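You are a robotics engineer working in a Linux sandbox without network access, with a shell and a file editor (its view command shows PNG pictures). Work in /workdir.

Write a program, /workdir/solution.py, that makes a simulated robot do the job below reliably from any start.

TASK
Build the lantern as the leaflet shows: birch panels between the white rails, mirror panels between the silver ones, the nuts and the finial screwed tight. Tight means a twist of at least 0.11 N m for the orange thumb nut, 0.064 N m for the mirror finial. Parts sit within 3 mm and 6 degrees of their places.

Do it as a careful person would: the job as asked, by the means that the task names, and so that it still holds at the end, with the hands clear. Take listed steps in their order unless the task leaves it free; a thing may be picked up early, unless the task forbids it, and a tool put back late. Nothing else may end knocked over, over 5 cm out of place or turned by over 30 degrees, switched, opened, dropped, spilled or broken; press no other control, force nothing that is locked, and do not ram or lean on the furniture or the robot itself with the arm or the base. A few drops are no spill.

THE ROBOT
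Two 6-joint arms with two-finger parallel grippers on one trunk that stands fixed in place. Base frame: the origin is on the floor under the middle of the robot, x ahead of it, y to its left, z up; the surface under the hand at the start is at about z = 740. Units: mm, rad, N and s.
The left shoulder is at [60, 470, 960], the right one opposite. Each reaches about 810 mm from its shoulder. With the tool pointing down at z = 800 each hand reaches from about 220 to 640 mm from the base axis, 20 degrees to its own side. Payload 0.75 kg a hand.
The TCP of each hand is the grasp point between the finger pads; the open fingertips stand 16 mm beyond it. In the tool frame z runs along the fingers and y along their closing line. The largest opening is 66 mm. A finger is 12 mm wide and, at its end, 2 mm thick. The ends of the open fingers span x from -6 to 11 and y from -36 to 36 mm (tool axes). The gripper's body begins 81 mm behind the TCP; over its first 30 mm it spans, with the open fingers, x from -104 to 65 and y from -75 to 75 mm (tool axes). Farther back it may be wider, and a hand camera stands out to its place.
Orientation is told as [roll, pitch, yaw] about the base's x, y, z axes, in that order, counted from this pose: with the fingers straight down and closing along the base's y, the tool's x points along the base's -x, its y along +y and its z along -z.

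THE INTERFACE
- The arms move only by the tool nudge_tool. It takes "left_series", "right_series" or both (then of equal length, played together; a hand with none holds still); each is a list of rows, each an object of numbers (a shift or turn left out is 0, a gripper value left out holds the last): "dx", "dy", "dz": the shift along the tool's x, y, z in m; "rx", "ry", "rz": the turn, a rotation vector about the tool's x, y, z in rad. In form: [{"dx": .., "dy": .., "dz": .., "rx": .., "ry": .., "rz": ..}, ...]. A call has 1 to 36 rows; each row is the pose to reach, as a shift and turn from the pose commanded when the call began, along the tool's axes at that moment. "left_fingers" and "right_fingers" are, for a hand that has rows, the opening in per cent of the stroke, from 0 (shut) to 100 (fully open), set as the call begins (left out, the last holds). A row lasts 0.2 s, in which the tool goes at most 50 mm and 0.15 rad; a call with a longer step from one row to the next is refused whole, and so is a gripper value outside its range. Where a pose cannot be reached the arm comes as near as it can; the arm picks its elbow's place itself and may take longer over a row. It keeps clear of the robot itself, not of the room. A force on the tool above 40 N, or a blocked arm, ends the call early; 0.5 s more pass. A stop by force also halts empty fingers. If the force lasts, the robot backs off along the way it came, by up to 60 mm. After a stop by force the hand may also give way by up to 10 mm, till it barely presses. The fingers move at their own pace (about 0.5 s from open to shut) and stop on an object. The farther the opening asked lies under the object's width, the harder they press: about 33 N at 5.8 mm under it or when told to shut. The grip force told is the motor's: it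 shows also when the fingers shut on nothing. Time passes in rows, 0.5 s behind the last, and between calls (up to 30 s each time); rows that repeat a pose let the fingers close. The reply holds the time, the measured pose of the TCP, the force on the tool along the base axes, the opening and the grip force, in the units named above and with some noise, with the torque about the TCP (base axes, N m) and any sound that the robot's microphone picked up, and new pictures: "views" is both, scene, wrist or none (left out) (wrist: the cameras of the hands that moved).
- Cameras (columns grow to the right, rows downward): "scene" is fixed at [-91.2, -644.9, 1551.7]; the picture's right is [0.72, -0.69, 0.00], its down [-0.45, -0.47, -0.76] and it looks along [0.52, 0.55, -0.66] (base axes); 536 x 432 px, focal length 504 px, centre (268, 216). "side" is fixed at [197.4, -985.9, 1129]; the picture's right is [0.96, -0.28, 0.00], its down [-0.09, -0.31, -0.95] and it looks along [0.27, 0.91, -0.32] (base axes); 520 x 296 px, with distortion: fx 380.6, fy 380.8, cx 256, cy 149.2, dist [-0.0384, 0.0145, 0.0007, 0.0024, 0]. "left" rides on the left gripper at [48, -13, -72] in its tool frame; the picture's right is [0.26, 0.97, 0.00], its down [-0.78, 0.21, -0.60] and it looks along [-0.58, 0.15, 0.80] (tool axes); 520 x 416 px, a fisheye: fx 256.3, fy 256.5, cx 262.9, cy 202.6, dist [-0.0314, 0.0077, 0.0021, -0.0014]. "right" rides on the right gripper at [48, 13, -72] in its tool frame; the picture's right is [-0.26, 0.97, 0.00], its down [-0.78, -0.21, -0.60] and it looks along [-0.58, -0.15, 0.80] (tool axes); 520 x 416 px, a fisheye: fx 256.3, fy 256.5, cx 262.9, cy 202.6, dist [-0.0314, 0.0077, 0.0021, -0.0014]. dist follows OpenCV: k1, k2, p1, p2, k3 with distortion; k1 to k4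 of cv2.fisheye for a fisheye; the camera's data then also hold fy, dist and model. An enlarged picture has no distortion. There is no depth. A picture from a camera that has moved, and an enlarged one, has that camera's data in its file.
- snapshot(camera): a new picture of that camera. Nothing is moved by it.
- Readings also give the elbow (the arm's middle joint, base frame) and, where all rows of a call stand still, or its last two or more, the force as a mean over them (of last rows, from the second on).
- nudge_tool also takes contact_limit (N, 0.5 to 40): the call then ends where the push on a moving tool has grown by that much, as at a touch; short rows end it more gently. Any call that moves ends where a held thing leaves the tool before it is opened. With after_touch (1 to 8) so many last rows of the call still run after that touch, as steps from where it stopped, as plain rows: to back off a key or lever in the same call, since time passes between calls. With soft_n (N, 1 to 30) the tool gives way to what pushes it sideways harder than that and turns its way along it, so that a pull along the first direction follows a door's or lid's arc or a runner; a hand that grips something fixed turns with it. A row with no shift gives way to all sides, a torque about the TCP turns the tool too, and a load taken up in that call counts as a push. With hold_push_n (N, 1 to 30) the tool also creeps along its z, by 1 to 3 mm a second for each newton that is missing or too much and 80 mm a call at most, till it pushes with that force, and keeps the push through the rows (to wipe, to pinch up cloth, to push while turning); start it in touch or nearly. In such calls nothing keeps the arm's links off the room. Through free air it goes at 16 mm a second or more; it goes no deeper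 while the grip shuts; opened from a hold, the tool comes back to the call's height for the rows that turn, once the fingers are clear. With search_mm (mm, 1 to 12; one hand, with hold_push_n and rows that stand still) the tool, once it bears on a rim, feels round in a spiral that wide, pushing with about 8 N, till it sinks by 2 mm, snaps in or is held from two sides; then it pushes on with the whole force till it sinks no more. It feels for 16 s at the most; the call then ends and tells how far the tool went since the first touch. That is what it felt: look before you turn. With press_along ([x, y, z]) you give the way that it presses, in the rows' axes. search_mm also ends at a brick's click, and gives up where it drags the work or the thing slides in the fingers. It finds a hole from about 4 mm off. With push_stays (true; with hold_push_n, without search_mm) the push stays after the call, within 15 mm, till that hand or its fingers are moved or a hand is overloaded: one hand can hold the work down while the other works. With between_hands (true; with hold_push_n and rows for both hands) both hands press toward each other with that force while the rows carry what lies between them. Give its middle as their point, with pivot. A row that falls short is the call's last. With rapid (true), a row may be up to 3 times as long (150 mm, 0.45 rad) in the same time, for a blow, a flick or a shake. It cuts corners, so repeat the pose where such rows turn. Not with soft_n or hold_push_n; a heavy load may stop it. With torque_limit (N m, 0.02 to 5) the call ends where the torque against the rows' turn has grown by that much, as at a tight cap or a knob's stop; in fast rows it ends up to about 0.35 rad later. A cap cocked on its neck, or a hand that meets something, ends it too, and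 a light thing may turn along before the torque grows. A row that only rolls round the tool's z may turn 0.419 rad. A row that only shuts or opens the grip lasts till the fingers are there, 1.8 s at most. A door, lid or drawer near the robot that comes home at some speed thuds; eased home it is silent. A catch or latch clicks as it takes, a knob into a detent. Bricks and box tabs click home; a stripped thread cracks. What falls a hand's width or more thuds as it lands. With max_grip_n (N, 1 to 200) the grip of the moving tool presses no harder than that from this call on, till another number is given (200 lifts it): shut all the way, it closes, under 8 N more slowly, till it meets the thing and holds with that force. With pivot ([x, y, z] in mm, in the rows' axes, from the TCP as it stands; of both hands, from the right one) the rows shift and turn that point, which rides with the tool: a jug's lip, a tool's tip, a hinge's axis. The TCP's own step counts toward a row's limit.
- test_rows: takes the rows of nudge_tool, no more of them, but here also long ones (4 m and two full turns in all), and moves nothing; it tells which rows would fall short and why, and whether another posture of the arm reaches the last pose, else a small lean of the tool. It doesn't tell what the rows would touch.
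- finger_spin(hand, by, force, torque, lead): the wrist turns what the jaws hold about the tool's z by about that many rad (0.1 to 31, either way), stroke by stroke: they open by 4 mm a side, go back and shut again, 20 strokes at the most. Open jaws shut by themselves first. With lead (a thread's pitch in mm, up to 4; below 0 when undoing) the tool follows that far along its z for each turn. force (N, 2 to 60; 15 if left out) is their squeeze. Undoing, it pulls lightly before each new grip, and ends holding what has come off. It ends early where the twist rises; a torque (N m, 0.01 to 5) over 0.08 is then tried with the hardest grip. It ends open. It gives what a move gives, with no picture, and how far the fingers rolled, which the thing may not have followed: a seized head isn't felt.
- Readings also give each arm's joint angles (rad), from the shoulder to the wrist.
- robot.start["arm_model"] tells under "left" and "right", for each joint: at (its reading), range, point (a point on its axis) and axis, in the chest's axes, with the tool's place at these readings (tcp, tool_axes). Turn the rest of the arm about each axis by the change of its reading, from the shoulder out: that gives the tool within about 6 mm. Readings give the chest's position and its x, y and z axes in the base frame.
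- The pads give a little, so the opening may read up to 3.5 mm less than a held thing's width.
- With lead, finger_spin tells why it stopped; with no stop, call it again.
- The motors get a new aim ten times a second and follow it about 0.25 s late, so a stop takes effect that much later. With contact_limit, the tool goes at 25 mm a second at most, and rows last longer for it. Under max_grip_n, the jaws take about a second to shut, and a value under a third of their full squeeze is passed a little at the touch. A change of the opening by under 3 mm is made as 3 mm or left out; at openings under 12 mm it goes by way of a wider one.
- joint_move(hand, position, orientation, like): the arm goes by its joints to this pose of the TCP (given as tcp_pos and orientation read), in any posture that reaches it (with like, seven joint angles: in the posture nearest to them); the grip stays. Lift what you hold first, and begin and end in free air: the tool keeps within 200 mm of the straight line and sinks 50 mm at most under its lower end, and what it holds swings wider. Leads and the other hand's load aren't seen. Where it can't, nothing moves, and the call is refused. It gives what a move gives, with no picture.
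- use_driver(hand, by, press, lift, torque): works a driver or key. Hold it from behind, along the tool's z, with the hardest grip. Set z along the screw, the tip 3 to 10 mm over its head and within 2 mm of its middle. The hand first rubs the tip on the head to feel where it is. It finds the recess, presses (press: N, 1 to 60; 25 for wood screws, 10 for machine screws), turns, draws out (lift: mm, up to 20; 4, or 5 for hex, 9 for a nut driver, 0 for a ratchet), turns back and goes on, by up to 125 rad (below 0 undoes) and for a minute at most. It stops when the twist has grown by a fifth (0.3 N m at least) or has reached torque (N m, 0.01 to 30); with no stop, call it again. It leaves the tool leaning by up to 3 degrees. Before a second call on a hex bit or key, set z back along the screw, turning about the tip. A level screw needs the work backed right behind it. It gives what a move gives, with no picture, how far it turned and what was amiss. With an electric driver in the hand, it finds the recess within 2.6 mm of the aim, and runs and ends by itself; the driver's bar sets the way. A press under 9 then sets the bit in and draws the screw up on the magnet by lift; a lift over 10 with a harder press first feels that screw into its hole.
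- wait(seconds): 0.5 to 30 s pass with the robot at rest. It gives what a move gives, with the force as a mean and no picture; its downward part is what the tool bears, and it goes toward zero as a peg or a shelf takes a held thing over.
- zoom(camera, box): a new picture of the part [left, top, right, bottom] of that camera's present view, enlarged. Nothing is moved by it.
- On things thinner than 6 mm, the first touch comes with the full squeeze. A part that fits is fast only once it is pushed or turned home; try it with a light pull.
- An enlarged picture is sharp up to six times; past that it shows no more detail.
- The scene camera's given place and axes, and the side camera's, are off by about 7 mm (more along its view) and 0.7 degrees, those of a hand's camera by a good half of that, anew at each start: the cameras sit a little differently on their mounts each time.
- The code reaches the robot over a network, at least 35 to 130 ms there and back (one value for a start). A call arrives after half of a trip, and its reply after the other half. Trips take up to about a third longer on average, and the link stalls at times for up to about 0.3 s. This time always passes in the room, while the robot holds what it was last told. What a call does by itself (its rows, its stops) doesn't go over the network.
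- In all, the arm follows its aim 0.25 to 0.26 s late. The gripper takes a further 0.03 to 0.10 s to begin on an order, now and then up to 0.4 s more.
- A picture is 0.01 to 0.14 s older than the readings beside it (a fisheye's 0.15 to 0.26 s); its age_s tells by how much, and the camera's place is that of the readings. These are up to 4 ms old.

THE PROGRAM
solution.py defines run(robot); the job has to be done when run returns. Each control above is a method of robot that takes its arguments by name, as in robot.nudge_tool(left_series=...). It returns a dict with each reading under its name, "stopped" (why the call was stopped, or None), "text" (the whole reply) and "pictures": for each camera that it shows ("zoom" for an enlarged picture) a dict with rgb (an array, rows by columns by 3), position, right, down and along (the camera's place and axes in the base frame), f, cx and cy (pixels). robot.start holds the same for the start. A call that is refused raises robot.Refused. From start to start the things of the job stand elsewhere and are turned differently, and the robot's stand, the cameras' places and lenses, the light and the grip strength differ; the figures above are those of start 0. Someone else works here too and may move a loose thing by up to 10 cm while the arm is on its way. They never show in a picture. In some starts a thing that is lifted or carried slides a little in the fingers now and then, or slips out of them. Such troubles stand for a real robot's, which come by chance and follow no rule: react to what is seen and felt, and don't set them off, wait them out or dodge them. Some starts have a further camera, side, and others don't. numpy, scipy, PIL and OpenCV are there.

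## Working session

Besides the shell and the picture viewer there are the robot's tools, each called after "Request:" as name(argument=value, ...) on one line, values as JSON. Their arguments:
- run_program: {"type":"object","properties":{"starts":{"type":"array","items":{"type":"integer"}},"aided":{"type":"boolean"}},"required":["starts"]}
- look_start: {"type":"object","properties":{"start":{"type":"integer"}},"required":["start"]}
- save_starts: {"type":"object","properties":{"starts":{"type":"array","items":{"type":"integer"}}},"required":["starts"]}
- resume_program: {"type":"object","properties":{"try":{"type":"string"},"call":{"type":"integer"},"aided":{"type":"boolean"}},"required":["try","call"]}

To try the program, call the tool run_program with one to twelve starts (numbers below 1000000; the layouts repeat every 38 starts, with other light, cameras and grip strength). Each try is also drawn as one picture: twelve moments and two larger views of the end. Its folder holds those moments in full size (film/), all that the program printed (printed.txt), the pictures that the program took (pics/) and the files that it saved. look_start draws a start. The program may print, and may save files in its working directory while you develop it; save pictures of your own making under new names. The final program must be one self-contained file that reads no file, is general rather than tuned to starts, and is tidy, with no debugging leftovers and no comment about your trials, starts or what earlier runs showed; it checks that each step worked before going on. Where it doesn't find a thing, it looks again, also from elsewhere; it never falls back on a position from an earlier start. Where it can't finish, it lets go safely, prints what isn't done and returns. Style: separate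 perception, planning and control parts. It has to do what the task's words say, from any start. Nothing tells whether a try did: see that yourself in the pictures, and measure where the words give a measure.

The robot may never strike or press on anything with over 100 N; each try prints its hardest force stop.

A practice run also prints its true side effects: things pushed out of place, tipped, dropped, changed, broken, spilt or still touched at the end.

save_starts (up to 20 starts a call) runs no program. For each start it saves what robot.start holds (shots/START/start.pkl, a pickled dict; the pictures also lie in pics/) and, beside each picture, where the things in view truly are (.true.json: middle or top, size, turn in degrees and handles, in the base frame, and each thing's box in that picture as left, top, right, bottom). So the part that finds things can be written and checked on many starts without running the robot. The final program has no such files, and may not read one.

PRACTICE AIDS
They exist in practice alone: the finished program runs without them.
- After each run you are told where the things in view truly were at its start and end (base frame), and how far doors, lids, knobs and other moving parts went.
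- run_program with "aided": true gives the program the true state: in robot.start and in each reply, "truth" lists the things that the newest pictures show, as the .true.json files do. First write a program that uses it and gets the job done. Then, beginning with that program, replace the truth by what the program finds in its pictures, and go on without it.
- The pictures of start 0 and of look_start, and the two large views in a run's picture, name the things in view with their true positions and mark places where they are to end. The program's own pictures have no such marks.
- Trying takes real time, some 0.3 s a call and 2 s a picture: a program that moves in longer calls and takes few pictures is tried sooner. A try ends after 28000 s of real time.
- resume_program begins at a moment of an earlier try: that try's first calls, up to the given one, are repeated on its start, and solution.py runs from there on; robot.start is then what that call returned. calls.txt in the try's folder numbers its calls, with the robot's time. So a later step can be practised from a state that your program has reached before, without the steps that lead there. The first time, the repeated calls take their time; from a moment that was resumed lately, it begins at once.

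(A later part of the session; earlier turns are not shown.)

Request:
run_program(starts=[132,129,117,52,152,156,168,171,169,1147,1150,392])

```text
start 132: the program ran to its end; ended at 1886 s after 999 calls; force stops 0; side effects: none; picture: runs/021_start132/film.png
truly, at the start (base frame, mm): battery candle middle [386.0, -187.0, 787.0], turned -61.0 degrees; silver post middle [415.0, 135.0, 797.0], turned -90.0 degrees; birch panel middle [570.0, 145.0, 797.0], turned -90.0 degrees; silver post middle [415.0, 215.0, 797.0], turned -90.0 degrees; mirror panel middle [655.0, 185.0, 797.0], turned -90.0 degrees; silver post middle [415.0, 295.0, 797.0], turned -90.0 degrees; birch panel middle [570.0, 235.0, 797.0], turned -90.0 degrees; silver post middle [475.0, 175.0, 797.0], turned -90.0 degrees; mirror panel middle [655.0, 275.0, 797.0], turned -90.0 degrees; silver post middle [475.0, 255.0, 797.0], turned -90.0 degrees; birch panel middle [570.0, 325.0, 797.0], turned -90.0 degrees; silver post middle [475.0, 335.0, 797.0], turned -90.0 degrees; mirror panel middle [655.0, 365.0, 797.0], turned -90.0 degrees; top frame middle [605.0, -336.0, 754.0], turned -90.0 degrees; lantern roof middle [589.0, -166.0, 774.0], turned -179.0 degrees; orange thumb nut middle [415.0, -255.0, 760.0], turned -90.0 degrees
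truly, at the end (base frame, mm): battery candle middle [538.0, -14.0, 803.0], turned 121.0 degrees; silver post middle [594.0, -48.0, 813.0], turned -129.0 degrees; birch panel middle [508.0, -62.0, 813.0], turned -31.0 degrees; silver post middle [481.0, -47.0, 813.0], turned 67.0 degrees; mirror panel middle [482.0, -13.0, 813.0], turned -91.0 degrees; silver post middle [595.0, 17.0, 813.0], turned 128.0 degrees; birch panel middle [509.0, 34.0, 813.0], turned 30.0 degrees; silver post middle [540.0, 51.0, 813.0], turned -87.0 degrees; mirror panel middle [564.0, -65.0, 813.0], turned -151.0 degrees; silver post middle [482.0, 19.0, 813.0], turned -162.0 degrees; birch panel middle [595.0, -15.0, 813.0], turned -91.0 degrees; silver post middle [537.0, -80.0, 813.0], turned 47.0 degrees; mirror panel middle [566.0, 34.0, 813.0], turned -31.0 degrees; top frame middle [539.0, -14.0, 865.0], turned 29.0 degrees; lantern roof middle [538.0, -15.0, 887.0], turned 147.0 degrees; orange thumb nut middle [482.0, -46.0, 880.0], turned -131.0 degrees
The lantern is built.

start 129: the program ran to its end; ended at 1680 s after 969 calls; force stops 0; side effects: none; picture: runs/021_start129/film.png
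truly, at the start (base frame, mm): battery candle middle [429.0, -100.0, 787.0], turned 8.0 degrees; silver post middle [365.0, 185.0, 797.0], turned -90.0 degrees; birch panel middle [520.0, 195.0, 797.0], turned -90.0 degrees; silver post middle [365.0, 265.0, 797.0], turned -90.0 degrees; mirror panel middle [605.0, 235.0, 797.0], turned -90.0 degrees; silver post middle [365.0, 345.0, 797.0], turned -90.0 degrees; birch panel middle [520.0, 285.0, 797.0], turned -90.0 degrees; silver post middle [425.0, 225.0, 797.0], turned -90.0 degrees; mirror panel middle [605.0, 325.0, 797.0], turned -90.0 degrees; silver post middle [425.0, 305.0, 797.0], turned -90.0 degrees; birch panel middle [520.0, 375.0, 797.0], turned -90.0 degrees; silver post middle [425.0, 385.0, 797.0], turned -90.0 degrees; mirror panel middle [605.0, 415.0, 797.0], turned -90.0 degrees; top frame middle [573.0, -351.0, 754.0], turned 28.0 degrees; lantern roof middle [550.0, -130.0, 774.0], turned -90.0 degrees; orange thumb nut middle [382.0, -216.0, 760.0], turned -146.0 degrees
truly, at the end (base frame, mm): battery candle middle [491.0, 35.0, 803.0], turned 54.0 degrees; silver post middle [546.0, 1.0, 813.0], turned 130.0 degrees; birch panel middle [463.0, 84.0, 813.0], turned 28.0 degrees; silver post middle [436.0, 70.0, 813.0], turned -116.0 degrees; mirror panel middle [435.0, 37.0, 813.0], turned -92.0 degrees; silver post middle [433.0, 4.0, 813.0], turned -160.0 degrees; birch panel middle [547.0, 32.0, 813.0], turned 88.0 degrees; silver post middle [548.0, 66.0, 813.0], turned -40.0 degrees; mirror panel middle [520.0, 83.0, 813.0], turned -32.0 degrees; silver post middle [493.0, 100.0, 813.0], turned -63.0 degrees; birch panel middle [460.0, -12.0, 813.0], turned 148.0 degrees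; silver post middle [488.0, -30.0, 813.0], turned 83.0 degrees; mirror panel middle [516.0, -15.0, 813.0], turned -152.0 degrees; top frame middle [490.0, 36.0, 865.0], turned 148.0 degrees; lantern roof middle [491.0, 36.0, 887.0], turned -154.0 degrees; orange thumb nut middle [546.0, 1.0, 880.0], turned 29.0 degrees
The lantern is built.

start 117: the program ran to its end; ended at 689 s after 538 calls; force stops 0; side effects: hl frame is still touched; picture: runs/021_start117/film.png
truly, at the start (base frame, mm): battery candle middle [290.0, 61.0, 787.0], turned 87.0 degrees; silver post middle [315.0, 285.0, 797.0], turned -90.0 degrees; birch panel middle [470.0, 295.0, 797.0], turned -90.0 degrees; silver post middle [315.0, 365.0, 797.0], turned -90.0 degrees; mirror panel middle [555.0, 335.0, 797.0], turned -90.0 degrees; silver post middle [315.0, 445.0, 797.0], turned -90.0 degrees; birch panel middle [470.0, 385.0, 797.0], turned -90.0 degrees; silver post middle [375.0, 325.0, 797.0], turned -90.0 degrees; mirror panel middle [555.0, 425.0, 797.0], turned -90.0 degrees; silver post middle [375.0, 405.0, 797.0], turned -90.0 degrees; birch panel middle [470.0, 475.0, 797.0], turned -90.0 degrees; silver post middle [375.0, 485.0, 797.0], turned -90.0 degrees; mirror panel middle [555.0, 515.0, 797.0], turned -90.0 degrees; top frame middle [447.0, -302.0, 754.0], turned 131.0 degrees; lantern roof middle [453.0, -14.0, 774.0], turned -7.0 degrees; orange thumb nut middle [315.0, -105.0, 760.0], turned -90.0 degrees
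truly, at the end (base frame, mm): battery candle middle [441.0, 135.0, 803.0], turned 91.0 degrees; silver post middle [441.0, 70.0, 813.0], turned -142.0 degrees; birch panel middle [497.0, 134.0, 813.0], turned -90.0 degrees; silver post middle [385.0, 168.0, 813.0], turned -165.0 degrees; mirror panel middle [468.0, 185.0, 813.0], turned -30.0 degrees; silver post middle [384.0, 103.0, 813.0], turned 133.0 degrees; birch panel middle [414.0, 185.0, 813.0], turned 30.0 degrees; silver post middle [497.0, 168.0, 813.0], turned -119.0 degrees; mirror panel middle [385.0, 135.0, 813.0], turned 90.0 degrees; silver post middle [497.0, 103.0, 813.0], turned 146.0 degrees; birch panel middle [413.0, 87.0, 813.0], turned 150.0 degrees; silver post middle [441.0, 201.0, 813.0], turned 165.0 degrees; mirror panel middle [470.0, 87.0, 813.0], turned -150.0 degrees; top frame middle [440.0, 137.0, 912.0], turned -88.0 degrees; lantern roof middle [453.0, -14.0, 774.0], turned -7.0 degrees; orange thumb nut middle [315.0, -105.0, 760.0], turned -90.0 degrees
Not finished: no place for the frame as it is held. Not in place: 1 x frame, 3 x nut, 1 x roof, 1 x finial.
The right hand stays where it is: no place for the frame as it is held.

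start 52: the program ran to its end; ended at 1834 s after 991 calls; force stops 0; side effects: none; picture: runs/021_start52/film.png
truly, at the start (base frame, mm): battery candle middle [430.0, -266.0, 787.0], turned 43.0 degrees; silver post middle [365.0, 85.0, 797.0], turned -90.0 degrees; birch panel middle [520.0, 95.0, 797.0], turned -90.0 degrees; silver post middle [365.0, 165.0, 797.0], turned -90.0 degrees; mirror panel middle [605.0, 135.0, 797.0], turned -90.0 degrees; silver post middle [365.0, 245.0, 797.0], turned -90.0 degrees; birch panel middle [520.0, 185.0, 797.0], turned -90.0 degrees; silver post middle [425.0, 125.0, 797.0], turned -90.0 degrees; mirror panel middle [605.0, 225.0, 797.0], turned -90.0 degrees; silver post middle [425.0, 205.0, 797.0], turned -90.0 degrees; birch panel middle [520.0, 275.0, 797.0], turned -90.0 degrees; silver post middle [425.0, 285.0, 797.0], turned -90.0 degrees; mirror panel middle [605.0, 315.0, 797.0], turned -90.0 degrees; top frame middle [512.0, -446.0, 754.0], turned -90.0 degrees; lantern roof middle [583.0, -235.0, 774.0], turned -20.0 degrees; orange thumb nut middle [365.0, -305.0, 760.0], turned -90.0 degrees
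truly, at the end (base frame, mm): battery candle middle [490.0, -65.0, 803.0], turned 12.0 degrees; silver post middle [548.0, -34.0, 813.0], turned -100.0 degrees; birch panel middle [461.0, -112.0, 813.0], turned -32.0 degrees; silver post middle [489.0, -130.0, 813.0], turned -39.0 degrees; mirror panel middle [434.0, -64.0, 813.0], turned -92.0 degrees; silver post middle [433.0, -95.0, 813.0], turned 51.0 degrees; birch panel middle [463.0, -16.0, 813.0], turned 28.0 degrees; silver post middle [546.0, -99.0, 813.0], turned -85.0 degrees; mirror panel middle [516.0, -115.0, 813.0], turned -152.0 degrees; silver post middle [436.0, -30.0, 813.0], turned -133.0 degrees; birch panel middle [547.0, -67.0, 813.0], turned 88.0 degrees; silver post middle [493.0, 1.0, 813.0], turned 95.0 degrees; mirror panel middle [519.0, -16.0, 813.0], turned -32.0 degrees; top frame middle [492.0, -64.0, 865.0], turned 28.0 degrees; lantern roof middle [491.0, -64.0, 887.0], turned -34.0 degrees; orange thumb nut middle [493.0, 0.0, 880.0], turned 65.0 degrees
The lantern is built.

start 152: the program ran to its end; ended at 1736 s after 989 calls; force stops 0; side effects: none; picture: runs/021_start152/film.png
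truly, at the start (base frame, mm): battery candle middle [299.0, -51.0, 787.0], turned 45.0 degrees; silver post middle [315.0, 135.0, 797.0], turned -90.0 degrees; birch panel middle [470.0, 145.0, 797.0], turned -90.0 degrees; silver post middle [315.0, 215.0, 797.0], turned -90.0 degrees; mirror panel middle [555.0, 185.0, 797.0], turned -90.0 degrees; silver post middle [315.0, 295.0, 797.0], turned -90.0 degrees; birch panel middle [470.0, 235.0, 797.0], turned -90.0 degrees; silver post middle [375.0, 175.0, 797.0], turned -90.0 degrees; mirror panel middle [555.0, 275.0, 797.0], turned -90.0 degrees; silver post middle [375.0, 255.0, 797.0], turned -90.0 degrees; birch panel middle [470.0, 325.0, 797.0], turned -90.0 degrees; silver post middle [375.0, 335.0, 797.0], turned -90.0 degrees; mirror panel middle [555.0, 365.0, 797.0], turned -90.0 degrees; top frame middle [461.0, -408.0, 754.0], turned 102.0 degrees; lantern roof middle [504.0, -227.0, 774.0], turned -132.0 degrees; orange thumb nut middle [315.0, -255.0, 760.0], turned -90.0 degrees
truly, at the end (base frame, mm): battery candle middle [440.0, -15.0, 803.0], turned -20.0 degrees; silver post middle [495.0, -48.0, 813.0], turned -129.0 degrees; birch panel middle [412.0, 35.0, 813.0], turned 29.0 degrees; silver post middle [439.0, -79.0, 813.0], turned 123.0 degrees; mirror panel middle [470.0, 33.0, 813.0], turned -31.0 degrees; silver post middle [383.0, -46.0, 813.0], turned 55.0 degrees; birch panel middle [496.0, -15.0, 813.0], turned 89.0 degrees; silver post middle [496.0, 17.0, 813.0], turned -143.0 degrees; mirror panel middle [468.0, -63.0, 813.0], turned -151.0 degrees; silver post middle [441.0, 51.0, 813.0], turned -155.0 degrees; birch panel middle [413.0, -64.0, 813.0], turned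 149.0 degrees; silver post middle [384.0, 19.0, 813.0], turned -113.0 degrees; mirror panel middle [384.0, -14.0, 813.0], turned 90.0 degrees; top frame middle [441.0, -13.0, 865.0], turned 29.0 degrees; lantern roof middle [440.0, -14.0, 887.0], turned -93.0 degrees; orange thumb nut middle [496.0, -48.0, 880.0], turned 43.0 degrees
The lantern is built.

start 156: the program ran to its end; ended at 1565 s after 922 calls; force stops 0; side effects: none; picture: runs/021_start156/film.png
truly, at the start (base frame, mm): battery candle middle [557.0, 23.0, 787.0], turned -41.0 degrees; silver post middle [315.0, 235.0, 797.0], turned -90.0 degrees; birch panel middle [470.0, 245.0, 797.0], turned -90.0 degrees; silver post middle [315.0, 315.0, 797.0], turned -90.0 degrees; mirror panel middle [555.0, 285.0, 797.0], turned -90.0 degrees; silver post middle [315.0, 395.0, 797.0], turned -90.0 degrees; birch panel middle [470.0, 335.0, 797.0], turned -90.0 degrees; silver post middle [375.0, 275.0, 797.0], turned -90.0 degrees; mirror panel middle [555.0, 375.0, 797.0], turned -90.0 degrees; silver post middle [375.0, 355.0, 797.0], turned -90.0 degrees; birch panel middle [470.0, 425.0, 797.0], turned -90.0 degrees; silver post middle [375.0, 435.0, 797.0], turned -90.0 degrees; mirror panel middle [555.0, 465.0, 797.0], turned -90.0 degrees; top frame middle [505.0, -236.0, 754.0], turned -90.0 degrees; lantern roof middle [500.0, -80.0, 774.0], turned -90.0 degrees; orange thumb nut middle [315.0, -155.0, 760.0], turned -90.0 degrees
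truly, at the end (base frame, mm): battery candle middle [440.0, 86.0, 803.0], turned -162.0 degrees; silver post middle [441.0, 151.0, 813.0], turned -96.0 degrees; birch panel middle [496.0, 87.0, 813.0], turned -91.0 degrees; silver post middle [384.0, 119.0, 813.0], turned -148.0 degrees; mirror panel middle [468.0, 134.0, 813.0], turned -31.0 degrees; silver post middle [383.0, 54.0, 813.0], turned 172.0 degrees; birch panel middle [413.0, 135.0, 813.0], turned 29.0 degrees; silver post middle [496.0, 118.0, 813.0], turned -113.0 degrees; mirror panel middle [469.0, 37.0, 813.0], turned 29.0 degrees; silver post middle [495.0, 53.0, 813.0], turned -157.0 degrees; birch panel middle [411.0, 37.0, 813.0], turned -31.0 degrees; silver post middle [438.0, 21.0, 813.0], turned -64.0 degrees; mirror panel middle [384.0, 88.0, 813.0], turned 89.0 degrees; top frame middle [440.0, 87.0, 865.0], turned 29.0 degrees; lantern roof middle [439.0, 86.0, 887.0], turned -153.0 degrees; orange thumb nut middle [495.0, 52.0, 880.0], turned -69.0 degrees
The lantern is built.

start 168: the program ran to its end; ended at 1598 s after 918 calls; force stops 0; side effects: none; picture: runs/021_start168/film.png
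truly, at the start (base frame, mm): battery candle middle [361.0, -110.0, 787.0], turned 44.0 degrees; silver post middle [365.0, 135.0, 797.0], turned -90.0 degrees; birch panel middle [520.0, 145.0, 797.0], turned -90.0 degrees; silver post middle [365.0, 215.0, 797.0], turned -90.0 degrees; mirror panel middle [605.0, 185.0, 797.0], turned -90.0 degrees; silver post middle [365.0, 295.0, 797.0], turned -90.0 degrees; birch panel middle [520.0, 235.0, 797.0], turned -90.0 degrees; silver post middle [425.0, 175.0, 797.0], turned -90.0 degrees; mirror panel middle [605.0, 275.0, 797.0], turned -90.0 degrees; silver post middle [425.0, 255.0, 797.0], turned -90.0 degrees; birch panel middle [520.0, 325.0, 797.0], turned -90.0 degrees; silver post middle [425.0, 335.0, 797.0], turned -90.0 degrees; mirror panel middle [605.0, 365.0, 797.0], turned -90.0 degrees; top frame middle [550.0, -429.0, 754.0], turned 81.0 degrees; lantern roof middle [582.0, -182.0, 774.0], turned -148.0 degrees; orange thumb nut middle [346.0, -256.0, 760.0], turned -180.0 degrees
truly, at the end (base frame, mm): battery candle middle [490.0, -15.0, 803.0], turned -38.0 degrees; silver post middle [548.0, 16.0, 813.0], turned 90.0 degrees; birch panel middle [463.0, 34.0, 813.0], turned 28.0 degrees; silver post middle [488.0, -79.0, 813.0], turned 80.0 degrees; mirror panel middle [434.0, -14.0, 813.0], turned -92.0 degrees; silver post middle [433.0, -45.0, 813.0], turned 28.0 degrees; birch panel middle [459.0, -61.0, 813.0], turned -32.0 degrees; silver post middle [545.0, -49.0, 813.0], turned -84.0 degrees; mirror panel middle [519.0, 34.0, 813.0], turned -32.0 degrees; silver post middle [493.0, 51.0, 813.0], turned -86.0 degrees; birch panel middle [546.0, -18.0, 813.0], turned -92.0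 degrees; silver post middle [435.0, 20.0, 813.0], turned -71.0 degrees; mirror panel middle [516.0, -64.0, 813.0], turned -152.0 degrees; top frame middle [491.0, -13.0, 865.0], turned 28.0 degrees; lantern roof middle [490.0, -14.0, 887.0], turned -154.0 degrees; orange thumb nut middle [545.0, -49.0, 880.0], turned 13.0 degrees
The lantern is built.

start 171: the program ran to its end; ended at 1789 s after 1067 calls; force stops 0; side effects: none; picture: runs/021_start171/film.png
truly, at the start (base frame, mm): battery candle middle [438.0, -120.0, 787.0], turned 2.0 degrees; silver post middle [365.0, 235.0, 797.0], turned -90.0 degrees; birch panel middle [520.0, 245.0, 797.0], turned -90.0 degrees; silver post middle [365.0, 315.0, 797.0], turned -90.0 degrees; mirror panel middle [605.0, 285.0, 797.0], turned -90.0 degrees; silver post middle [365.0, 395.0, 797.0], turned -90.0 degrees; birch panel middle [520.0, 335.0, 797.0], turned -90.0 degrees; silver post middle [425.0, 275.0, 797.0], turned -90.0 degrees; mirror panel middle [605.0, 375.0, 797.0], turned -90.0 degrees; silver post middle [425.0, 355.0, 797.0], turned -90.0 degrees; birch panel middle [520.0, 425.0, 797.0], turned -90.0 degrees; silver post middle [425.0, 435.0, 797.0], turned -90.0 degrees; mirror panel middle [605.0, 465.0, 797.0], turned -90.0 degrees; top frame middle [527.0, -334.0, 754.0], turned -119.0 degrees; lantern roof middle [346.0, 96.0, 774.0], turned -103.0 degrees; orange thumb nut middle [365.0, -155.0, 760.0], turned -90.0 degrees
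truly, at the end (base frame, mm): battery candle middle [490.0, 85.0, 803.0], turned 26.0 degrees; silver post middle [548.0, 115.0, 813.0], turned -55.0 degrees; birch panel middle [547.0, 83.0, 813.0], turned -92.0 degrees; silver post middle [436.0, 119.0, 813.0], turned -114.0 degrees; mirror panel middle [435.0, 88.0, 813.0], turned -92.0 degrees; silver post middle [434.0, 55.0, 813.0], turned -77.0 degrees; birch panel middle [463.0, 134.0, 813.0], turned 28.0 degrees; silver post middle [493.0, 150.0, 813.0], turned -111.0 degrees; mirror panel middle [521.0, 133.0, 813.0], turned -32.0 degrees; silver post middle [546.0, 51.0, 813.0], turned 50.0 degrees; birch panel middle [460.0, 37.0, 813.0], turned -32.0 degrees; silver post middle [489.0, 20.0, 813.0], turned -54.0 degrees; mirror panel middle [517.0, 35.0, 813.0], turned -152.0 degrees; top frame middle [493.0, 86.0, 865.0], turned 28.0 degrees; lantern roof middle [492.0, 85.0, 887.0], turned -154.0 degrees; orange thumb nut middle [546.0, 50.0, 880.0], turned -67.0 degrees
The lantern is built.

start 169: the program ran to its end; ended at 1802 s after 1316 calls; force stops 0; side effects: none; picture: runs/021_start169/film.png
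truly, at the start (base frame, mm): battery candle middle [569.0, -15.0, 787.0], turned 19.0 degrees; silver post middle [315.0, 185.0, 797.0], turned -90.0 degrees; birch panel middle [470.0, 195.0, 797.0], turned -90.0 degrees; silver post middle [315.0, 265.0, 797.0], turned -90.0 degrees; mirror panel middle [555.0, 235.0, 797.0], turned -90.0 degrees; silver post middle [315.0, 345.0, 797.0], turned -90.0 degrees; birch panel middle [470.0, 285.0, 797.0], turned -90.0 degrees; silver post middle [375.0, 225.0, 797.0], turned -90.0 degrees; mirror panel middle [555.0, 325.0, 797.0], turned -90.0 degrees; silver post middle [375.0, 305.0, 797.0], turned -90.0 degrees; birch panel middle [470.0, 375.0, 797.0], turned -90.0 degrees; silver post middle [375.0, 385.0, 797.0], turned -90.0 degrees; mirror panel middle [555.0, 415.0, 797.0], turned -90.0 degrees; top frame middle [494.0, -299.0, 754.0], turned -3.0 degrees; lantern roof middle [316.0, -116.0, 774.0], turned -11.0 degrees; orange thumb nut middle [315.0, -205.0, 760.0], turned -90.0 degrees
truly, at the end (base frame, mm): battery candle middle [436.0, 33.0, 808.0], turned -2.0 degrees; silver post middle [437.0, 98.0, 816.0], turned -85.0 degrees; birch panel middle [494.0, 33.0, 815.0], turned -91.0 degrees; silver post middle [492.0, 0.0, 817.0], turned 74.0 degrees; mirror panel middle [466.0, 83.0, 815.0], turned -31.0 degrees; silver post middle [380.0, 2.0, 823.0], turned 69.0 degrees; birch panel middle [410.0, 83.0, 818.0], turned 29.0 degrees; silver post middle [493.0, 65.0, 815.0], turned -107.0 degrees; mirror panel middle [465.0, -15.0, 818.0], turned -151.0 degrees; silver post middle [436.0, -32.0, 821.0], turned 177.0 degrees; birch panel middle [410.0, -15.0, 821.0], turned -31.0 degrees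; silver post middle [381.0, 67.0, 821.0], turned -158.0 degrees; mirror panel middle [382.0, 36.0, 821.0], turned -91.0 degrees; top frame middle [438.0, 36.0, 870.0], turned 149.0 degrees; lantern roof middle [359.0, -80.0, 774.0], turned -13.0 degrees; orange thumb nut middle [441.0, 100.0, 883.0], turned 155.0 degrees
Not finished: the nut has moved. Not in place: 1 x nut, 1 x roof, 1 x finial.

start 1147: the program ran to its end; ended at 1924 s after 1100 calls; force stops 0; side effects: none; picture: runs/021_start1147/film.png
truly, at the start (base frame, mm): battery candle middle [283.0, 80.0, 787.0], turned -21.0 degrees; silver post middle [315.0, 235.0, 797.0], turned -90.0 degrees; birch panel middle [470.0, 245.0, 797.0], turned -90.0 degrees; silver post middle [315.0, 315.0, 797.0], turned -90.0 degrees; mirror panel middle [555.0, 285.0, 797.0], turned -90.0 degrees; silver post middle [315.0, 395.0, 797.0], turned -90.0 degrees; birch panel middle [470.0, 335.0, 797.0], turned -90.0 degrees; silver post middle [375.0, 275.0, 797.0], turned -90.0 degrees; mirror panel middle [555.0, 375.0, 797.0], turned -90.0 degrees; silver post middle [375.0, 355.0, 797.0], turned -90.0 degrees; birch panel middle [470.0, 425.0, 797.0], turned -90.0 degrees; silver post middle [375.0, 435.0, 797.0], turned -90.0 degrees; mirror panel middle [555.0, 465.0, 797.0], turned -90.0 degrees; top frame middle [468.0, -326.0, 754.0], turned -86.0 degrees; lantern roof middle [491.0, -151.0, 774.0], turned -10.0 degrees; orange thumb nut middle [307.0, -148.0, 760.0], turned 77.0 degrees
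truly, at the end (base frame, mm): battery candle middle [440.0, 84.0, 803.0], turned -45.0 degrees; silver post middle [496.0, 51.0, 813.0], turned -27.0 degrees; birch panel middle [496.0, 83.0, 813.0], turned -92.0 degrees; silver post middle [385.0, 118.0, 813.0], turned -68.0 degrees; mirror panel middle [470.0, 132.0, 813.0], turned -31.0 degrees; silver post middle [383.0, 53.0, 813.0], turned 151.0 degrees; birch panel middle [412.0, 133.0, 813.0], turned 29.0 degrees; silver post middle [498.0, 116.0, 813.0], turned -100.0 degrees; mirror panel middle [468.0, 36.0, 813.0], turned 28.0 degrees; silver post middle [442.0, 149.0, 813.0], turned -144.0 degrees; birch panel middle [410.0, 37.0, 813.0], turned -32.0 degrees; silver post middle [439.0, 20.0, 813.0], turned -64.0 degrees; mirror panel middle [384.0, 85.0, 813.0], turned -92.0 degrees; top frame middle [441.0, 84.0, 865.0], turned -92.0 degrees; lantern roof middle [441.0, 86.0, 887.0], turned -92.0 degrees; orange thumb nut middle [496.0, 50.0, 880.0], turned 95.0 degrees
The lantern is built.

start 1150: the program ran to its end; ended at 2214 s after 1242 calls; force stops 0; side effects: none; picture: runs/021_start1150/film.png
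truly, at the start (base frame, mm): battery candle middle [337.0, 42.0, 787.0], turned 82.0 degrees; silver post middle [365.0, 135.0, 797.0], turned -90.0 degrees; birch panel middle [520.0, 145.0, 797.0], turned -90.0 degrees; silver post middle [365.0, 215.0, 797.0], turned -90.0 degrees; mirror panel middle [605.0, 185.0, 797.0], turned -90.0 degrees; silver post middle [365.0, 295.0, 797.0], turned -90.0 degrees; birch panel middle [520.0, 235.0, 797.0], turned -90.0 degrees; silver post middle [425.0, 175.0, 797.0], turned -90.0 degrees; mirror panel middle [605.0, 275.0, 797.0], turned -90.0 degrees; silver post middle [425.0, 255.0, 797.0], turned -90.0 degrees; birch panel middle [520.0, 325.0, 797.0], turned -90.0 degrees; silver post middle [425.0, 335.0, 797.0], turned -90.0 degrees; mirror panel middle [605.0, 365.0, 797.0], turned -90.0 degrees; top frame middle [548.0, -252.0, 754.0], turned -2.0 degrees; lantern roof middle [336.0, -160.0, 774.0], turned 67.0 degrees; orange thumb nut middle [365.0, -255.0, 760.0], turned -90.0 degrees
truly, at the end (base frame, mm): battery candle middle [490.0, -14.0, 803.0], turned 64.0 degrees; silver post middle [547.0, 17.0, 813.0], turned 138.0 degrees; birch panel middle [464.0, 36.0, 813.0], turned 28.0 degrees; silver post middle [488.0, -79.0, 813.0], turned 131.0 degrees; mirror panel middle [518.0, 35.0, 813.0], turned -32.0 degrees; silver post middle [434.0, 20.0, 813.0], turned -163.0 degrees; birch panel middle [546.0, -16.0, 813.0], turned -92.0 degrees; silver post middle [545.0, -48.0, 813.0], turned -49.0 degrees; mirror panel middle [434.0, -12.0, 813.0], turned 88.0 degrees; silver post middle [492.0, 51.0, 813.0], turned -143.0 degrees; birch panel middle [461.0, -62.0, 813.0], turned -32.0 degrees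; silver post middle [432.0, -45.0, 813.0], turned 51.0 degrees; mirror panel middle [517.0, -64.0, 813.0], turned 28.0 degrees; top frame middle [496.0, -29.0, 877.0], turned 14.0 degrees; lantern roof middle [434.0, -137.0, 770.0], turned -51.0 degrees; orange thumb nut middle [400.0, 171.0, 760.0], turned 5.0 degrees
The lantern is built.

start 392: the program ran to its end; ended at 627 s after 381 calls; force stops 0; side effects: hl panel4 is still touched; picture: runs/021_start392/film.png
truly, at the start (base frame, mm): battery candle middle [397.0, -210.0, 787.0], turned 42.0 degrees; silver post middle [315.0, 135.0, 797.0], turned -90.0 degrees; birch panel middle [470.0, 145.0, 797.0], turned -90.0 degrees; silver post middle [315.0, 215.0, 797.0], turned -90.0 degrees; mirror panel middle [555.0, 185.0, 797.0], turned -90.0 degrees; silver post middle [315.0, 295.0, 797.0], turned -90.0 degrees; birch panel middle [470.0, 235.0, 797.0], turned -90.0 degrees; silver post middle [375.0, 175.0, 797.0], turned -90.0 degrees; mirror panel middle [555.0, 275.0, 797.0], turned -90.0 degrees; silver post middle [375.0, 255.0, 797.0], turned -90.0 degrees; birch panel middle [470.0, 325.0, 797.0], turned -90.0 degrees; silver post middle [375.0, 335.0, 797.0], turned -90.0 degrees; mirror panel middle [555.0, 365.0, 797.0], turned -90.0 degrees; top frame middle [505.0, -336.0, 754.0], turned -90.0 degrees; lantern roof middle [500.0, -180.0, 774.0], turned -90.0 degrees; orange thumb nut middle [297.0, -237.0, 760.0], turned 146.0 degrees
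truly, at the end (base frame, mm): battery candle middle [441.0, -15.0, 803.0], turned 7.0 degrees; silver post middle [497.0, 18.0, 813.0], turned -37.0 degrees; birch panel middle [412.0, 33.0, 813.0], turned 30.0 degrees; silver post middle [441.0, -81.0, 813.0], turned 80.0 degrees; mirror panel middle [555.0, 185.0, 797.0], turned -90.0 degrees; silver post middle [384.0, -49.0, 813.0], turned 44.0 degrees; birch panel middle [497.0, -16.0, 813.0], turned 90.0 degrees; silver post middle [497.0, -48.0, 813.0], turned -79.0 degrees; mirror panel middle [555.0, 275.0, 797.0], turned -90.0 degrees; silver post middle [440.0, 49.0, 813.0], turned -51.0 degrees; birch panel middle [346.0, 334.0, 973.0], turned -29.0 degrees; silver post middle [384.0, 16.0, 813.0], turned -126.0 degrees; mirror panel middle [555.0, 365.0, 797.0], turned -90.0 degrees; top frame middle [505.0, -336.0, 754.0], turned -90.0 degrees; lantern roof middle [500.0, -180.0, 774.0], turned -90.0 degrees; orange thumb nut middle [297.0, -237.0, 760.0], turned 146.0 degrees
The lantern is built.
The left hand stays where it is: no free way for the right arm.
```

```bash
cd /workdir
for s in 132 129 117 52 152 156 168 171 169 1147 1150 392; do echo "== $s"; grep "TROUBLE\|DROPPED\|HOPELESS\|END" runs/021_start$s/log.txt | cut -c1-140; done
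```

```text
== 132
 592  914.1 TROUBLE the nut has moved
 999 1886.2 END cpu 117.76 wall 10596.18 rss 270
== 129
 969 1680.3 END cpu 74.38 wall 9514.22 rss 276
== 117
 505  659.9 TROUBLE the frame doesn't go down to its seat
 509  664.5 TROUBLE no place for the frame as it is held
 513  667.6 TROUBLE no place for the frame as it is held
 517  670.9 TROUBLE no place for the frame as it is held
 521  674.0 TROUBLE no place for the frame as it is held
 525  677.1 TROUBLE no place for the frame as it is held
 529  680.2 TROUBLE no place for the frame as it is held
 533  683.3 TROUBLE no place for the frame as it is held
 537  686.4 TROUBLE no place for the frame as it is held
 538  689.0 END cpu 43.99 wall 1901.28 rss 264
== 52
  65  112.7 TROUBLE the candle isn't where it was
 991 1833.9 END cpu 190.63 wall 9800.03 rss 270
== 152
 660  997.2 TROUBLE the nut doesn't get tight
 895 1466.2 TROUBLE the finial isn't where it was
 989 1736.2 END cpu 99.94 wall 9640.63 rss 304
== 156
 922 1565.1 END cpu 64.18 wall 7562.67 rss 264
== 168
 554  763.5 TROUBLE the nut has moved
 918 1598.1 END cpu 71.95 wall 8770.15 rss 265
== 171
 616  806.4 TROUBLE the mirror panel doesn't go into its place
1067 1788.5 END cpu 91.14 wall 9992.51 rss 271
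== 169
 924 1396.9 TROUBLE the nut doesn't go into its place
1009 1472.5 TROUBLE the nut doesn't go into its place
1098 1556.0 TROUBLE the nut doesn't go into its place
1175 1622.2 TROUBLE the nut doesn't go into its place
1262 1696.9 TROUBLE the nut doesn't go into its place
1284 1731.3 TROUBLE the nut has moved
1313 1790.5 TROUBLE the nut has moved
1316 1801.8 END cpu 133.81 wall 10384.18 rss 270
== 1147
  73  134.3 DROPPED candle [-28.71  37.11 153.73] 6 10
  75  136.6 TROUBLE the candle slipped out of the fingers
 240  394.1 DROPPED post [137.44 105.57 160.93] 7 12
 242  396.1 TROUBLE the post slipped out of the fingers
 323  506.1 DROPPED post [135.08 227.95 142.8 ] 3 11
 325  508.1 TROUBLE the post slipped out of the fingers
 504  748.5 DROPPED mirror panel [231.51   3.97  94.5 ] 2 13
 506  750.6 TROUBLE the mirror panel slipped out of the fingers
 623  944.4 DROPPED frame [-105.59  -80.69  170.04] 16 24
 625  946.5 TROUBLE the frame slipped out of the fingers
 680 1074.1 DROPPED frame [ -9.86  -4.65 168.45] 13 16
 682 1076.2 TROUBLE the frame slipped out of the fingers
 822 1404.6 TROUBLE the nut doesn't get tight
 867 1508.9 TROUBLE the nut doesn't get tight
 917 1609.6 DROPPED nut [-220.4   -35.65  150.29] 12 19
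 919 1611.5 TROUBLE the nut slipped out of the fingers
 942 1648.5 DROPPED nut [ 46.34  20.92 150.8 ] 10 11
 944 1650.6 TROUBLE the nut slipped out of the fingers
 956 1662.5 TROUBLE no way to bring the nut to its place
 960 1676.1 TROUBLE no way to bring the nut to its place
 964 1680.7 TROUBLE no way to bring the nut to its place
 968 1685.0 TROUBLE no way to bring the nut to its place
 968 1685.0 HOPELESS no way to bring the nut to its place
1056 1859.3 DROPPED roof [-100.68 -120.52  164.38] 7 14
1058 1861.6 TROUBLE the roof slipped out of the fingers
1100 1924.1 END cpu 300.06 wall 8834.68 rss 515
== 1150
  73  125.7 DROPPED candle [ -1.29  68.53 155.72] 6 11
  75  128.3 TROUBLE the candle slipped out of the fingers
 237  354.2 DROPPED post [208.77 123.5  142.38] 8 29
 239  356.2 TROUBLE the post slipped out of the fingers
 355  513.3 DROPPED birch panel [224.12  46.57 152.3 ] 7 14
 357  515.3 TROUBLE the birch panel slipped out of the fingers
 449  678.4 TROUBLE the fingers missed the birch panel
 551  839.9 TROUBLE the fingers missed the mirror panel
 573  886.4 DROPPED mirror panel [180.09  22.23 141.01] 10 15
 575  888.4 TROUBLE the mirror panel slipped out of the fingers
 590  916.4 TROUBLE the mirror panel isn't where it was
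 610  953.8 TROUBLE the fingers missed the mirror panel
 795 1276.5 DROPPED frame [-48.84 -67.29 153.41] 7 10
 797 1279.4 TROUBLE the frame slipped out of the fingers
 877 1466.1 DROPPED frame [-22.    -9.56 188.53] 9 14
 879 1468.5 TROUBLE the frame slipped out of the fingers
 928 1556.7 TROUBLE no way to bring the frame to its place
 932 1590.0 TROUBLE no way to bring the frame to its place
 936 1593.4 TROUBLE no way to bring the frame to its place
 940 1596.8 TROUBLE no way to bring the frame to its place
 940 1596.8 HOPELESS no way to bring the frame to its place
 940 1596.8 TROUBLE no way to bring the nut to its place
 944 1600.7 TROUBLE no way to bring the nut to its place
 948 1604.4 TROUBLE no way to bring the nut to its place
 952 1608.1 TROUBLE no way to bring the nut to its place
 956 1611.9 TROUBLE no way to bring the nut to its place
 960 1615.6 TROUBLE no way to bring the nut to its place
 960 1615.6 HOPELESS no way to bring the nut to its place
 970 1638.9 DROPPED nut [  1.94  28.55 204.94] 26 34
 972 1640.9 TROUBLE the nut slipped out of the fingers
1104 1929.4 TROUBLE no way to bring the nut to its place
1108 1934.2 TROUBLE no way to bring the nut to its place
1112 1938.3 TROUBLE no way to bring the nut to its place
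1116 1942.6 TROUBLE no way to bring the nut to its place
1120 1946.8 TROUBLE no way to bring the nut to its place
1124 1951.2 TROUBLE no way to bring the nut to its place
1124 1951.2 HOPELESS no way to bring the nut to its place
1140 1976.9 DROPPED roof [-92.96  -1.29 194.27] 17 28
1142 1978.9 TROUBLE the roof slipped out of the fingers
1240 2181.0 HOPELESS no roof is to be found
1242 2214.4 END cpu 668.09 wall 7993.79 rss 541
== 392
 353  493.2 TROUBLE no free way for the right arm
 358  529.6 TROUBLE no free way for the right arm
 363  547.4 TROUBLE no free way for the right arm
 368  566.6 TROUBLE no free way for the right arm
 373  582.4 TROUBLE no free way for the right arm
 378  597.8 TROUBLE no free way for the right arm
 378  597.8 HOPELESS no free way for the right arm
 381  626.7 END cpu 149.89 wall 1620.65 rss 272
```

```bash
cd /workdir && grep -v " aim \| travel \| found \| cand \| watch\| stroke \| back " runs/021_start169/log.txt | awk '$1>=590 && $1<=935' | cut -c1-175 | grep -v CHECKPOINT | head -90
```

```text
 592  784.2 anchor left 0.61 608 [-0.04  1.04  0.09  0.01  0.05  0.05]
 593  784.2 anchor right 0.63 345 [-0.92 -0.86 -0.08 -0.04  0.06  0.1 ]
 593  784.2 held frame 0.87 405 [ 0.98  0.41 -2.25] [-0.19 -0.74 -0.21] [0.1  0.11 0.11]
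 598  790.0 PECK frame (0, 0) [-1.29  0.24 -7.83] [ 1.64 -1.06  0.17]
 599  791.4 lower 107.60 [ 0.48  0.09 -0.77] [-0.08 -0.15  0.05] [7.1, 8.3, -0.8]
 605  796.7 anchor left 0.72 264 [ 0.55  0.15  0.24 -0.02  0.01  0.33]
 606  796.7 anchor right 0.72 270 [-1.05 -0.45 -0.13 -0.02  0.07  0.  ]
 606  796.7 placed frame 0.85 479 [ 0.37  0.33 -0.84 -0.37  0.11  0.45] [0.09 0.09 0.13]
 606  796.7 PLAN nut right 3.28 35.00 True [ -0.   -65.13 119.1 ] 110.00 50.00 8.55
 609  805.2 seen nut 0.76 0.71 68 [-1.46  1.67 -0.37 -0.03 -0.07  4.24]
 614  811.4 gripped 19.80 [ 0.31  0.51 -1.36  0.71 -1.35 -0.64] 32.50
 619  822.4 anchor left 0.63 536 [ 0.75 -1.14  0.86 -0.05  0.08  0.22]
 620  822.4 anchor right 0.66 445 [-0.85 -0.27  1.4  -0.05 -0.12 -0.19]
 620  822.4 held nut 0.89 71 [ 1.67  0.44 -3.54] [0.88 1.57 0.01] [0.35 0.21 0.13]
 625  828.2 PECK nut (0, 0) [-0.57  0.44 -1.3 ] [0.17 0.87 0.45]
 627  831.9 PULL 1.92
 628  832.7 PULL 3.06
 630  836.3 anchor left 0.70 527 [ 0.75 -0.61  0.93 -0.02  0.06  0.31]
 631  836.3 anchor right 0.65 364 [-0.9  -0.27  1.17 -0.01 -0.08 -0.13]
 631  836.3 held nut 0.79 71 [0.48 0.22 0.17] [ 0.07 -1.37  0.04] [0.37 0.22 0.17]
 641  845.6 PECK nut (0, 0) [ 0.12  0.77 -0.53] [-0.24  1.31  0.77]
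 643  849.5 PULL 0.15
 644  850.5 PULL 0.86
 645  851.4 PULL 8.41
 647  855.0 anchor left 0.56 538 [-1.11 -0.21  1.12 -0.19  0.01 -0.15]
 648  855.0 anchor right 0.49 329 [ 1.08  0.66  1.55 -0.01 -0.19 -0.04]
 648  855.0 held nut 0.97 69 [-0.22 -1.15 -1.78] [ 0.25 -0.16 -0.14] [0.35 0.21 0.14]
 651  858.6 PECK nut (-1.5, 0) [-1.41 -0.37 -3.96] [-0.16  0.97  0.26]
 653  860.1 anchor left 0.64 553 [ 0.1  -0.81  0.68 -0.01  0.07 -0.11]
 654  860.1 anchor right 0.56 388 [ 0.05 -0.23  1.32 -0.03 -0.12  0.01]
 654  860.1 held nut 0.82 67 [2.37 0.34 2.18] [ 0.17 -2.35  0.11] [0.36 0.25 0.14]
 661  867.3 PECK nut (1.3, 0) [ 1.42  0.68 -1.48] [ 0.59  1.69 -0.08]
 663  871.0 PULL 6.34
 665  874.6 anchor left 0.61 551 [ 0.31 -0.58  0.51 -0.12  0.01  0.31]
 666  874.6 anchor right 0.60 384 [ 0.02  0.39  0.85 -0.   -0.07 -0.08]
 666  874.6 held nut 0.87 68 [ 0.13 -0.21 -0.23] [-0.39 -1.07  0.  ] [0.3  0.2  0.14]
 670  879.2 PECK nut (-0.7, 1.3) [-0.38  0.37 -1.41] [0.18 1.53 0.23]
 672  882.9 PULL 0.13
 673  883.6 PULL 0.11
 674  884.4 PULL 0.14
 716 1028.8 twist 0.18 0.13
 718 1034.8 twist 0.32 0.13
 724 1040.0 anchor left 0.66 553 [-0.03 -0.75  0.14  0.01  0.06 -0.09]
 725 1040.0 anchor right 0.57 503 [-0.27  0.73  1.18  0.04 -0.11 -0.16]
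 725 1040.0 placed nut 0.83 126 [ 0.17  0.46  0.01  0.11 -0.32  0.  ] [0.21 0.13 0.12]
 725 1040.0 PLAN nut right 4.62 45.00 True [ 56.4   32.56 119.1 ] 90.00 20.00 8.72
 727 1046.3 seen nut 0.89 0.83 64 [-2.74  1.99 -0.68  0.11 -0.06 -2.36]
 732 1052.3 gripped 19.80 [ 0.09 -0.47 -2.14 -0.41 -0.25  0.18] 31.70
 737 1062.4 anchor left 0.67 571 [ 1.17  0.63  0.39 -0.06  0.07 -0.15]
 738 1062.4 anchor right 0.58 350 [ 0.06 -0.48  0.19 -0.   -0.02 -0.13]
 738 1062.4 held nut 0.80 81 [ 3.08  0.8  -2.76] [ 0.13 -0.16 -0.  ] [0.19 0.13 0.18]
 742 1067.5 PECK nut (0, 0) [-0.36 -0.26 -1.14] [0.38 0.63 0.1 ]
 744 1071.7 PULL 1.48
 745 1072.4 PULL 2.49
 746 1073.2 PULL 2.80
 748 1077.2 anchor left 0.68 518 [ 0.75  1.47  0.23 -0.03  0.05  0.04]
 749 1077.2 anchor right 0.59 382 [-0.06 -0.24  0.56  0.   -0.05 -0.1 ]
 749 1077.2 held nut 0.77 84 [ 0.89  0.48 -0.44] [ 0.46 -3.33  0.02] [0.21 0.14 0.21]
 756 1084.4 PECK nut (0, 0) [-0.17 -0.19 -1.51] [0.64 1.41 0.71]
 758 1088.1 PULL 0.16
 759 1088.9 PULL 0.22
 760 1089.7 PULL 0.53
 811 1273.7 twist 0.11 0.13
 813 1278.8 twist 0.28 0.13
 815 1283.7 twist 0.32 0.13
 821 1289.8 anchor left 0.63 618 [ 1.96 -0.4   0.97 -0.13  0.04 -0.12]
 822 1289.8 anchor right 0.65 388 [-0.37 -0.08  0.23 -0.04  0.01 -0.  ]
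 822 1289.8 placed nut 0.83 132 [-0.29 -0.26 -0.44  0.23 -0.3   0.  ] [0.15 0.12 0.18]
 822 1289.8 PLAN nut right 1.91 10.00 True [-56.4   32.56 119.1 ] 190.00 100.00 7.30
 824 1297.1 seen nut 1.00 1.00 67 [ 0.93  2.51 -0.21  0.01 -0.07  1.16]
 829 1303.1 gripped 19.40 [-0.34 -0.32  0.24  2.03 -0.01 -0.34] 32.30
 834 1312.8 anchor left 0.75 704 [-0.15 -0.57  0.43 -0.05  0.04  0.04]
 835 1312.8 anchor right 0.55 318 [-0.87 -1.12 -0.53 -0.08  0.04 -0.05]
 835 1312.8 held nut 0.78 58 [ 0.44  1.   -0.19] [ 1.1  -0.29 -0.  ] [0.21 0.2  0.27]
 845 1322.6 PECK nut (0, 0) [-0.85 -0.21 -0.9 ] [-0.27  1.94  0.25]
 847 1326.2 PULL 0.48
 848 1326.9 PULL 0.95
 849 1327.7 PULL 3.33
 851 1331.3 anchor left 0.51 689 [-1.48 -2.79  1.33 -0.09  0.07  0.84]
 852 1331.3 anchor right 0.59 304 [ 0.07 -0.31 -0.04  0.02 -0.    0.01]
 852 1331.3 held nut 0.85 53 [-0.18 -0.45 -1.54] [-0.39  0.96 -0.02] [0.19 0.18 0.26]
 862 1340.7 PECK nut (0, 0) [ 1.98 -1.41  7.76] [ 0.67  2.08 -0.5 ]
 864 1342.3 anchor left 0.35 694 [-4.34  1.38  1.08 -0.05  0.09  0.13]
 865 1342.3 anchor right 0.33 318 [-1.59  2.47 -0.67  0.05  0.1  -0.58]
 865 1342.3 held nut 0.86 57 [-2.25  0.32  1.33] [ 0.12  7.22 -0.1 ] [0.76 0.61 0.66]
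 875 1352.2 PECK nut (-1.5, 0) [ 0.37 -0.02  9.44] [-0.12  1.83 -0.13]
 877 1353.8 anchor left 0.37 695 [-5.75  2.19  0.24  0.03  0.07 -0.13]
 878 1353.8 anchor right 0.28 354 [-0.67  3.31 -0.32  0.02  0.04 -0.46]
 878 1353.8 held nut 0.83 60 [-0.33  0.28  0.15] [-0.02  1.69  0.01] [0.88 0.62 0.63]
 883 1359.3 PECK nut (1.3, 0) [ 3.84 -0.55  9.02] [ 0.08  0.74 -0.35]
```

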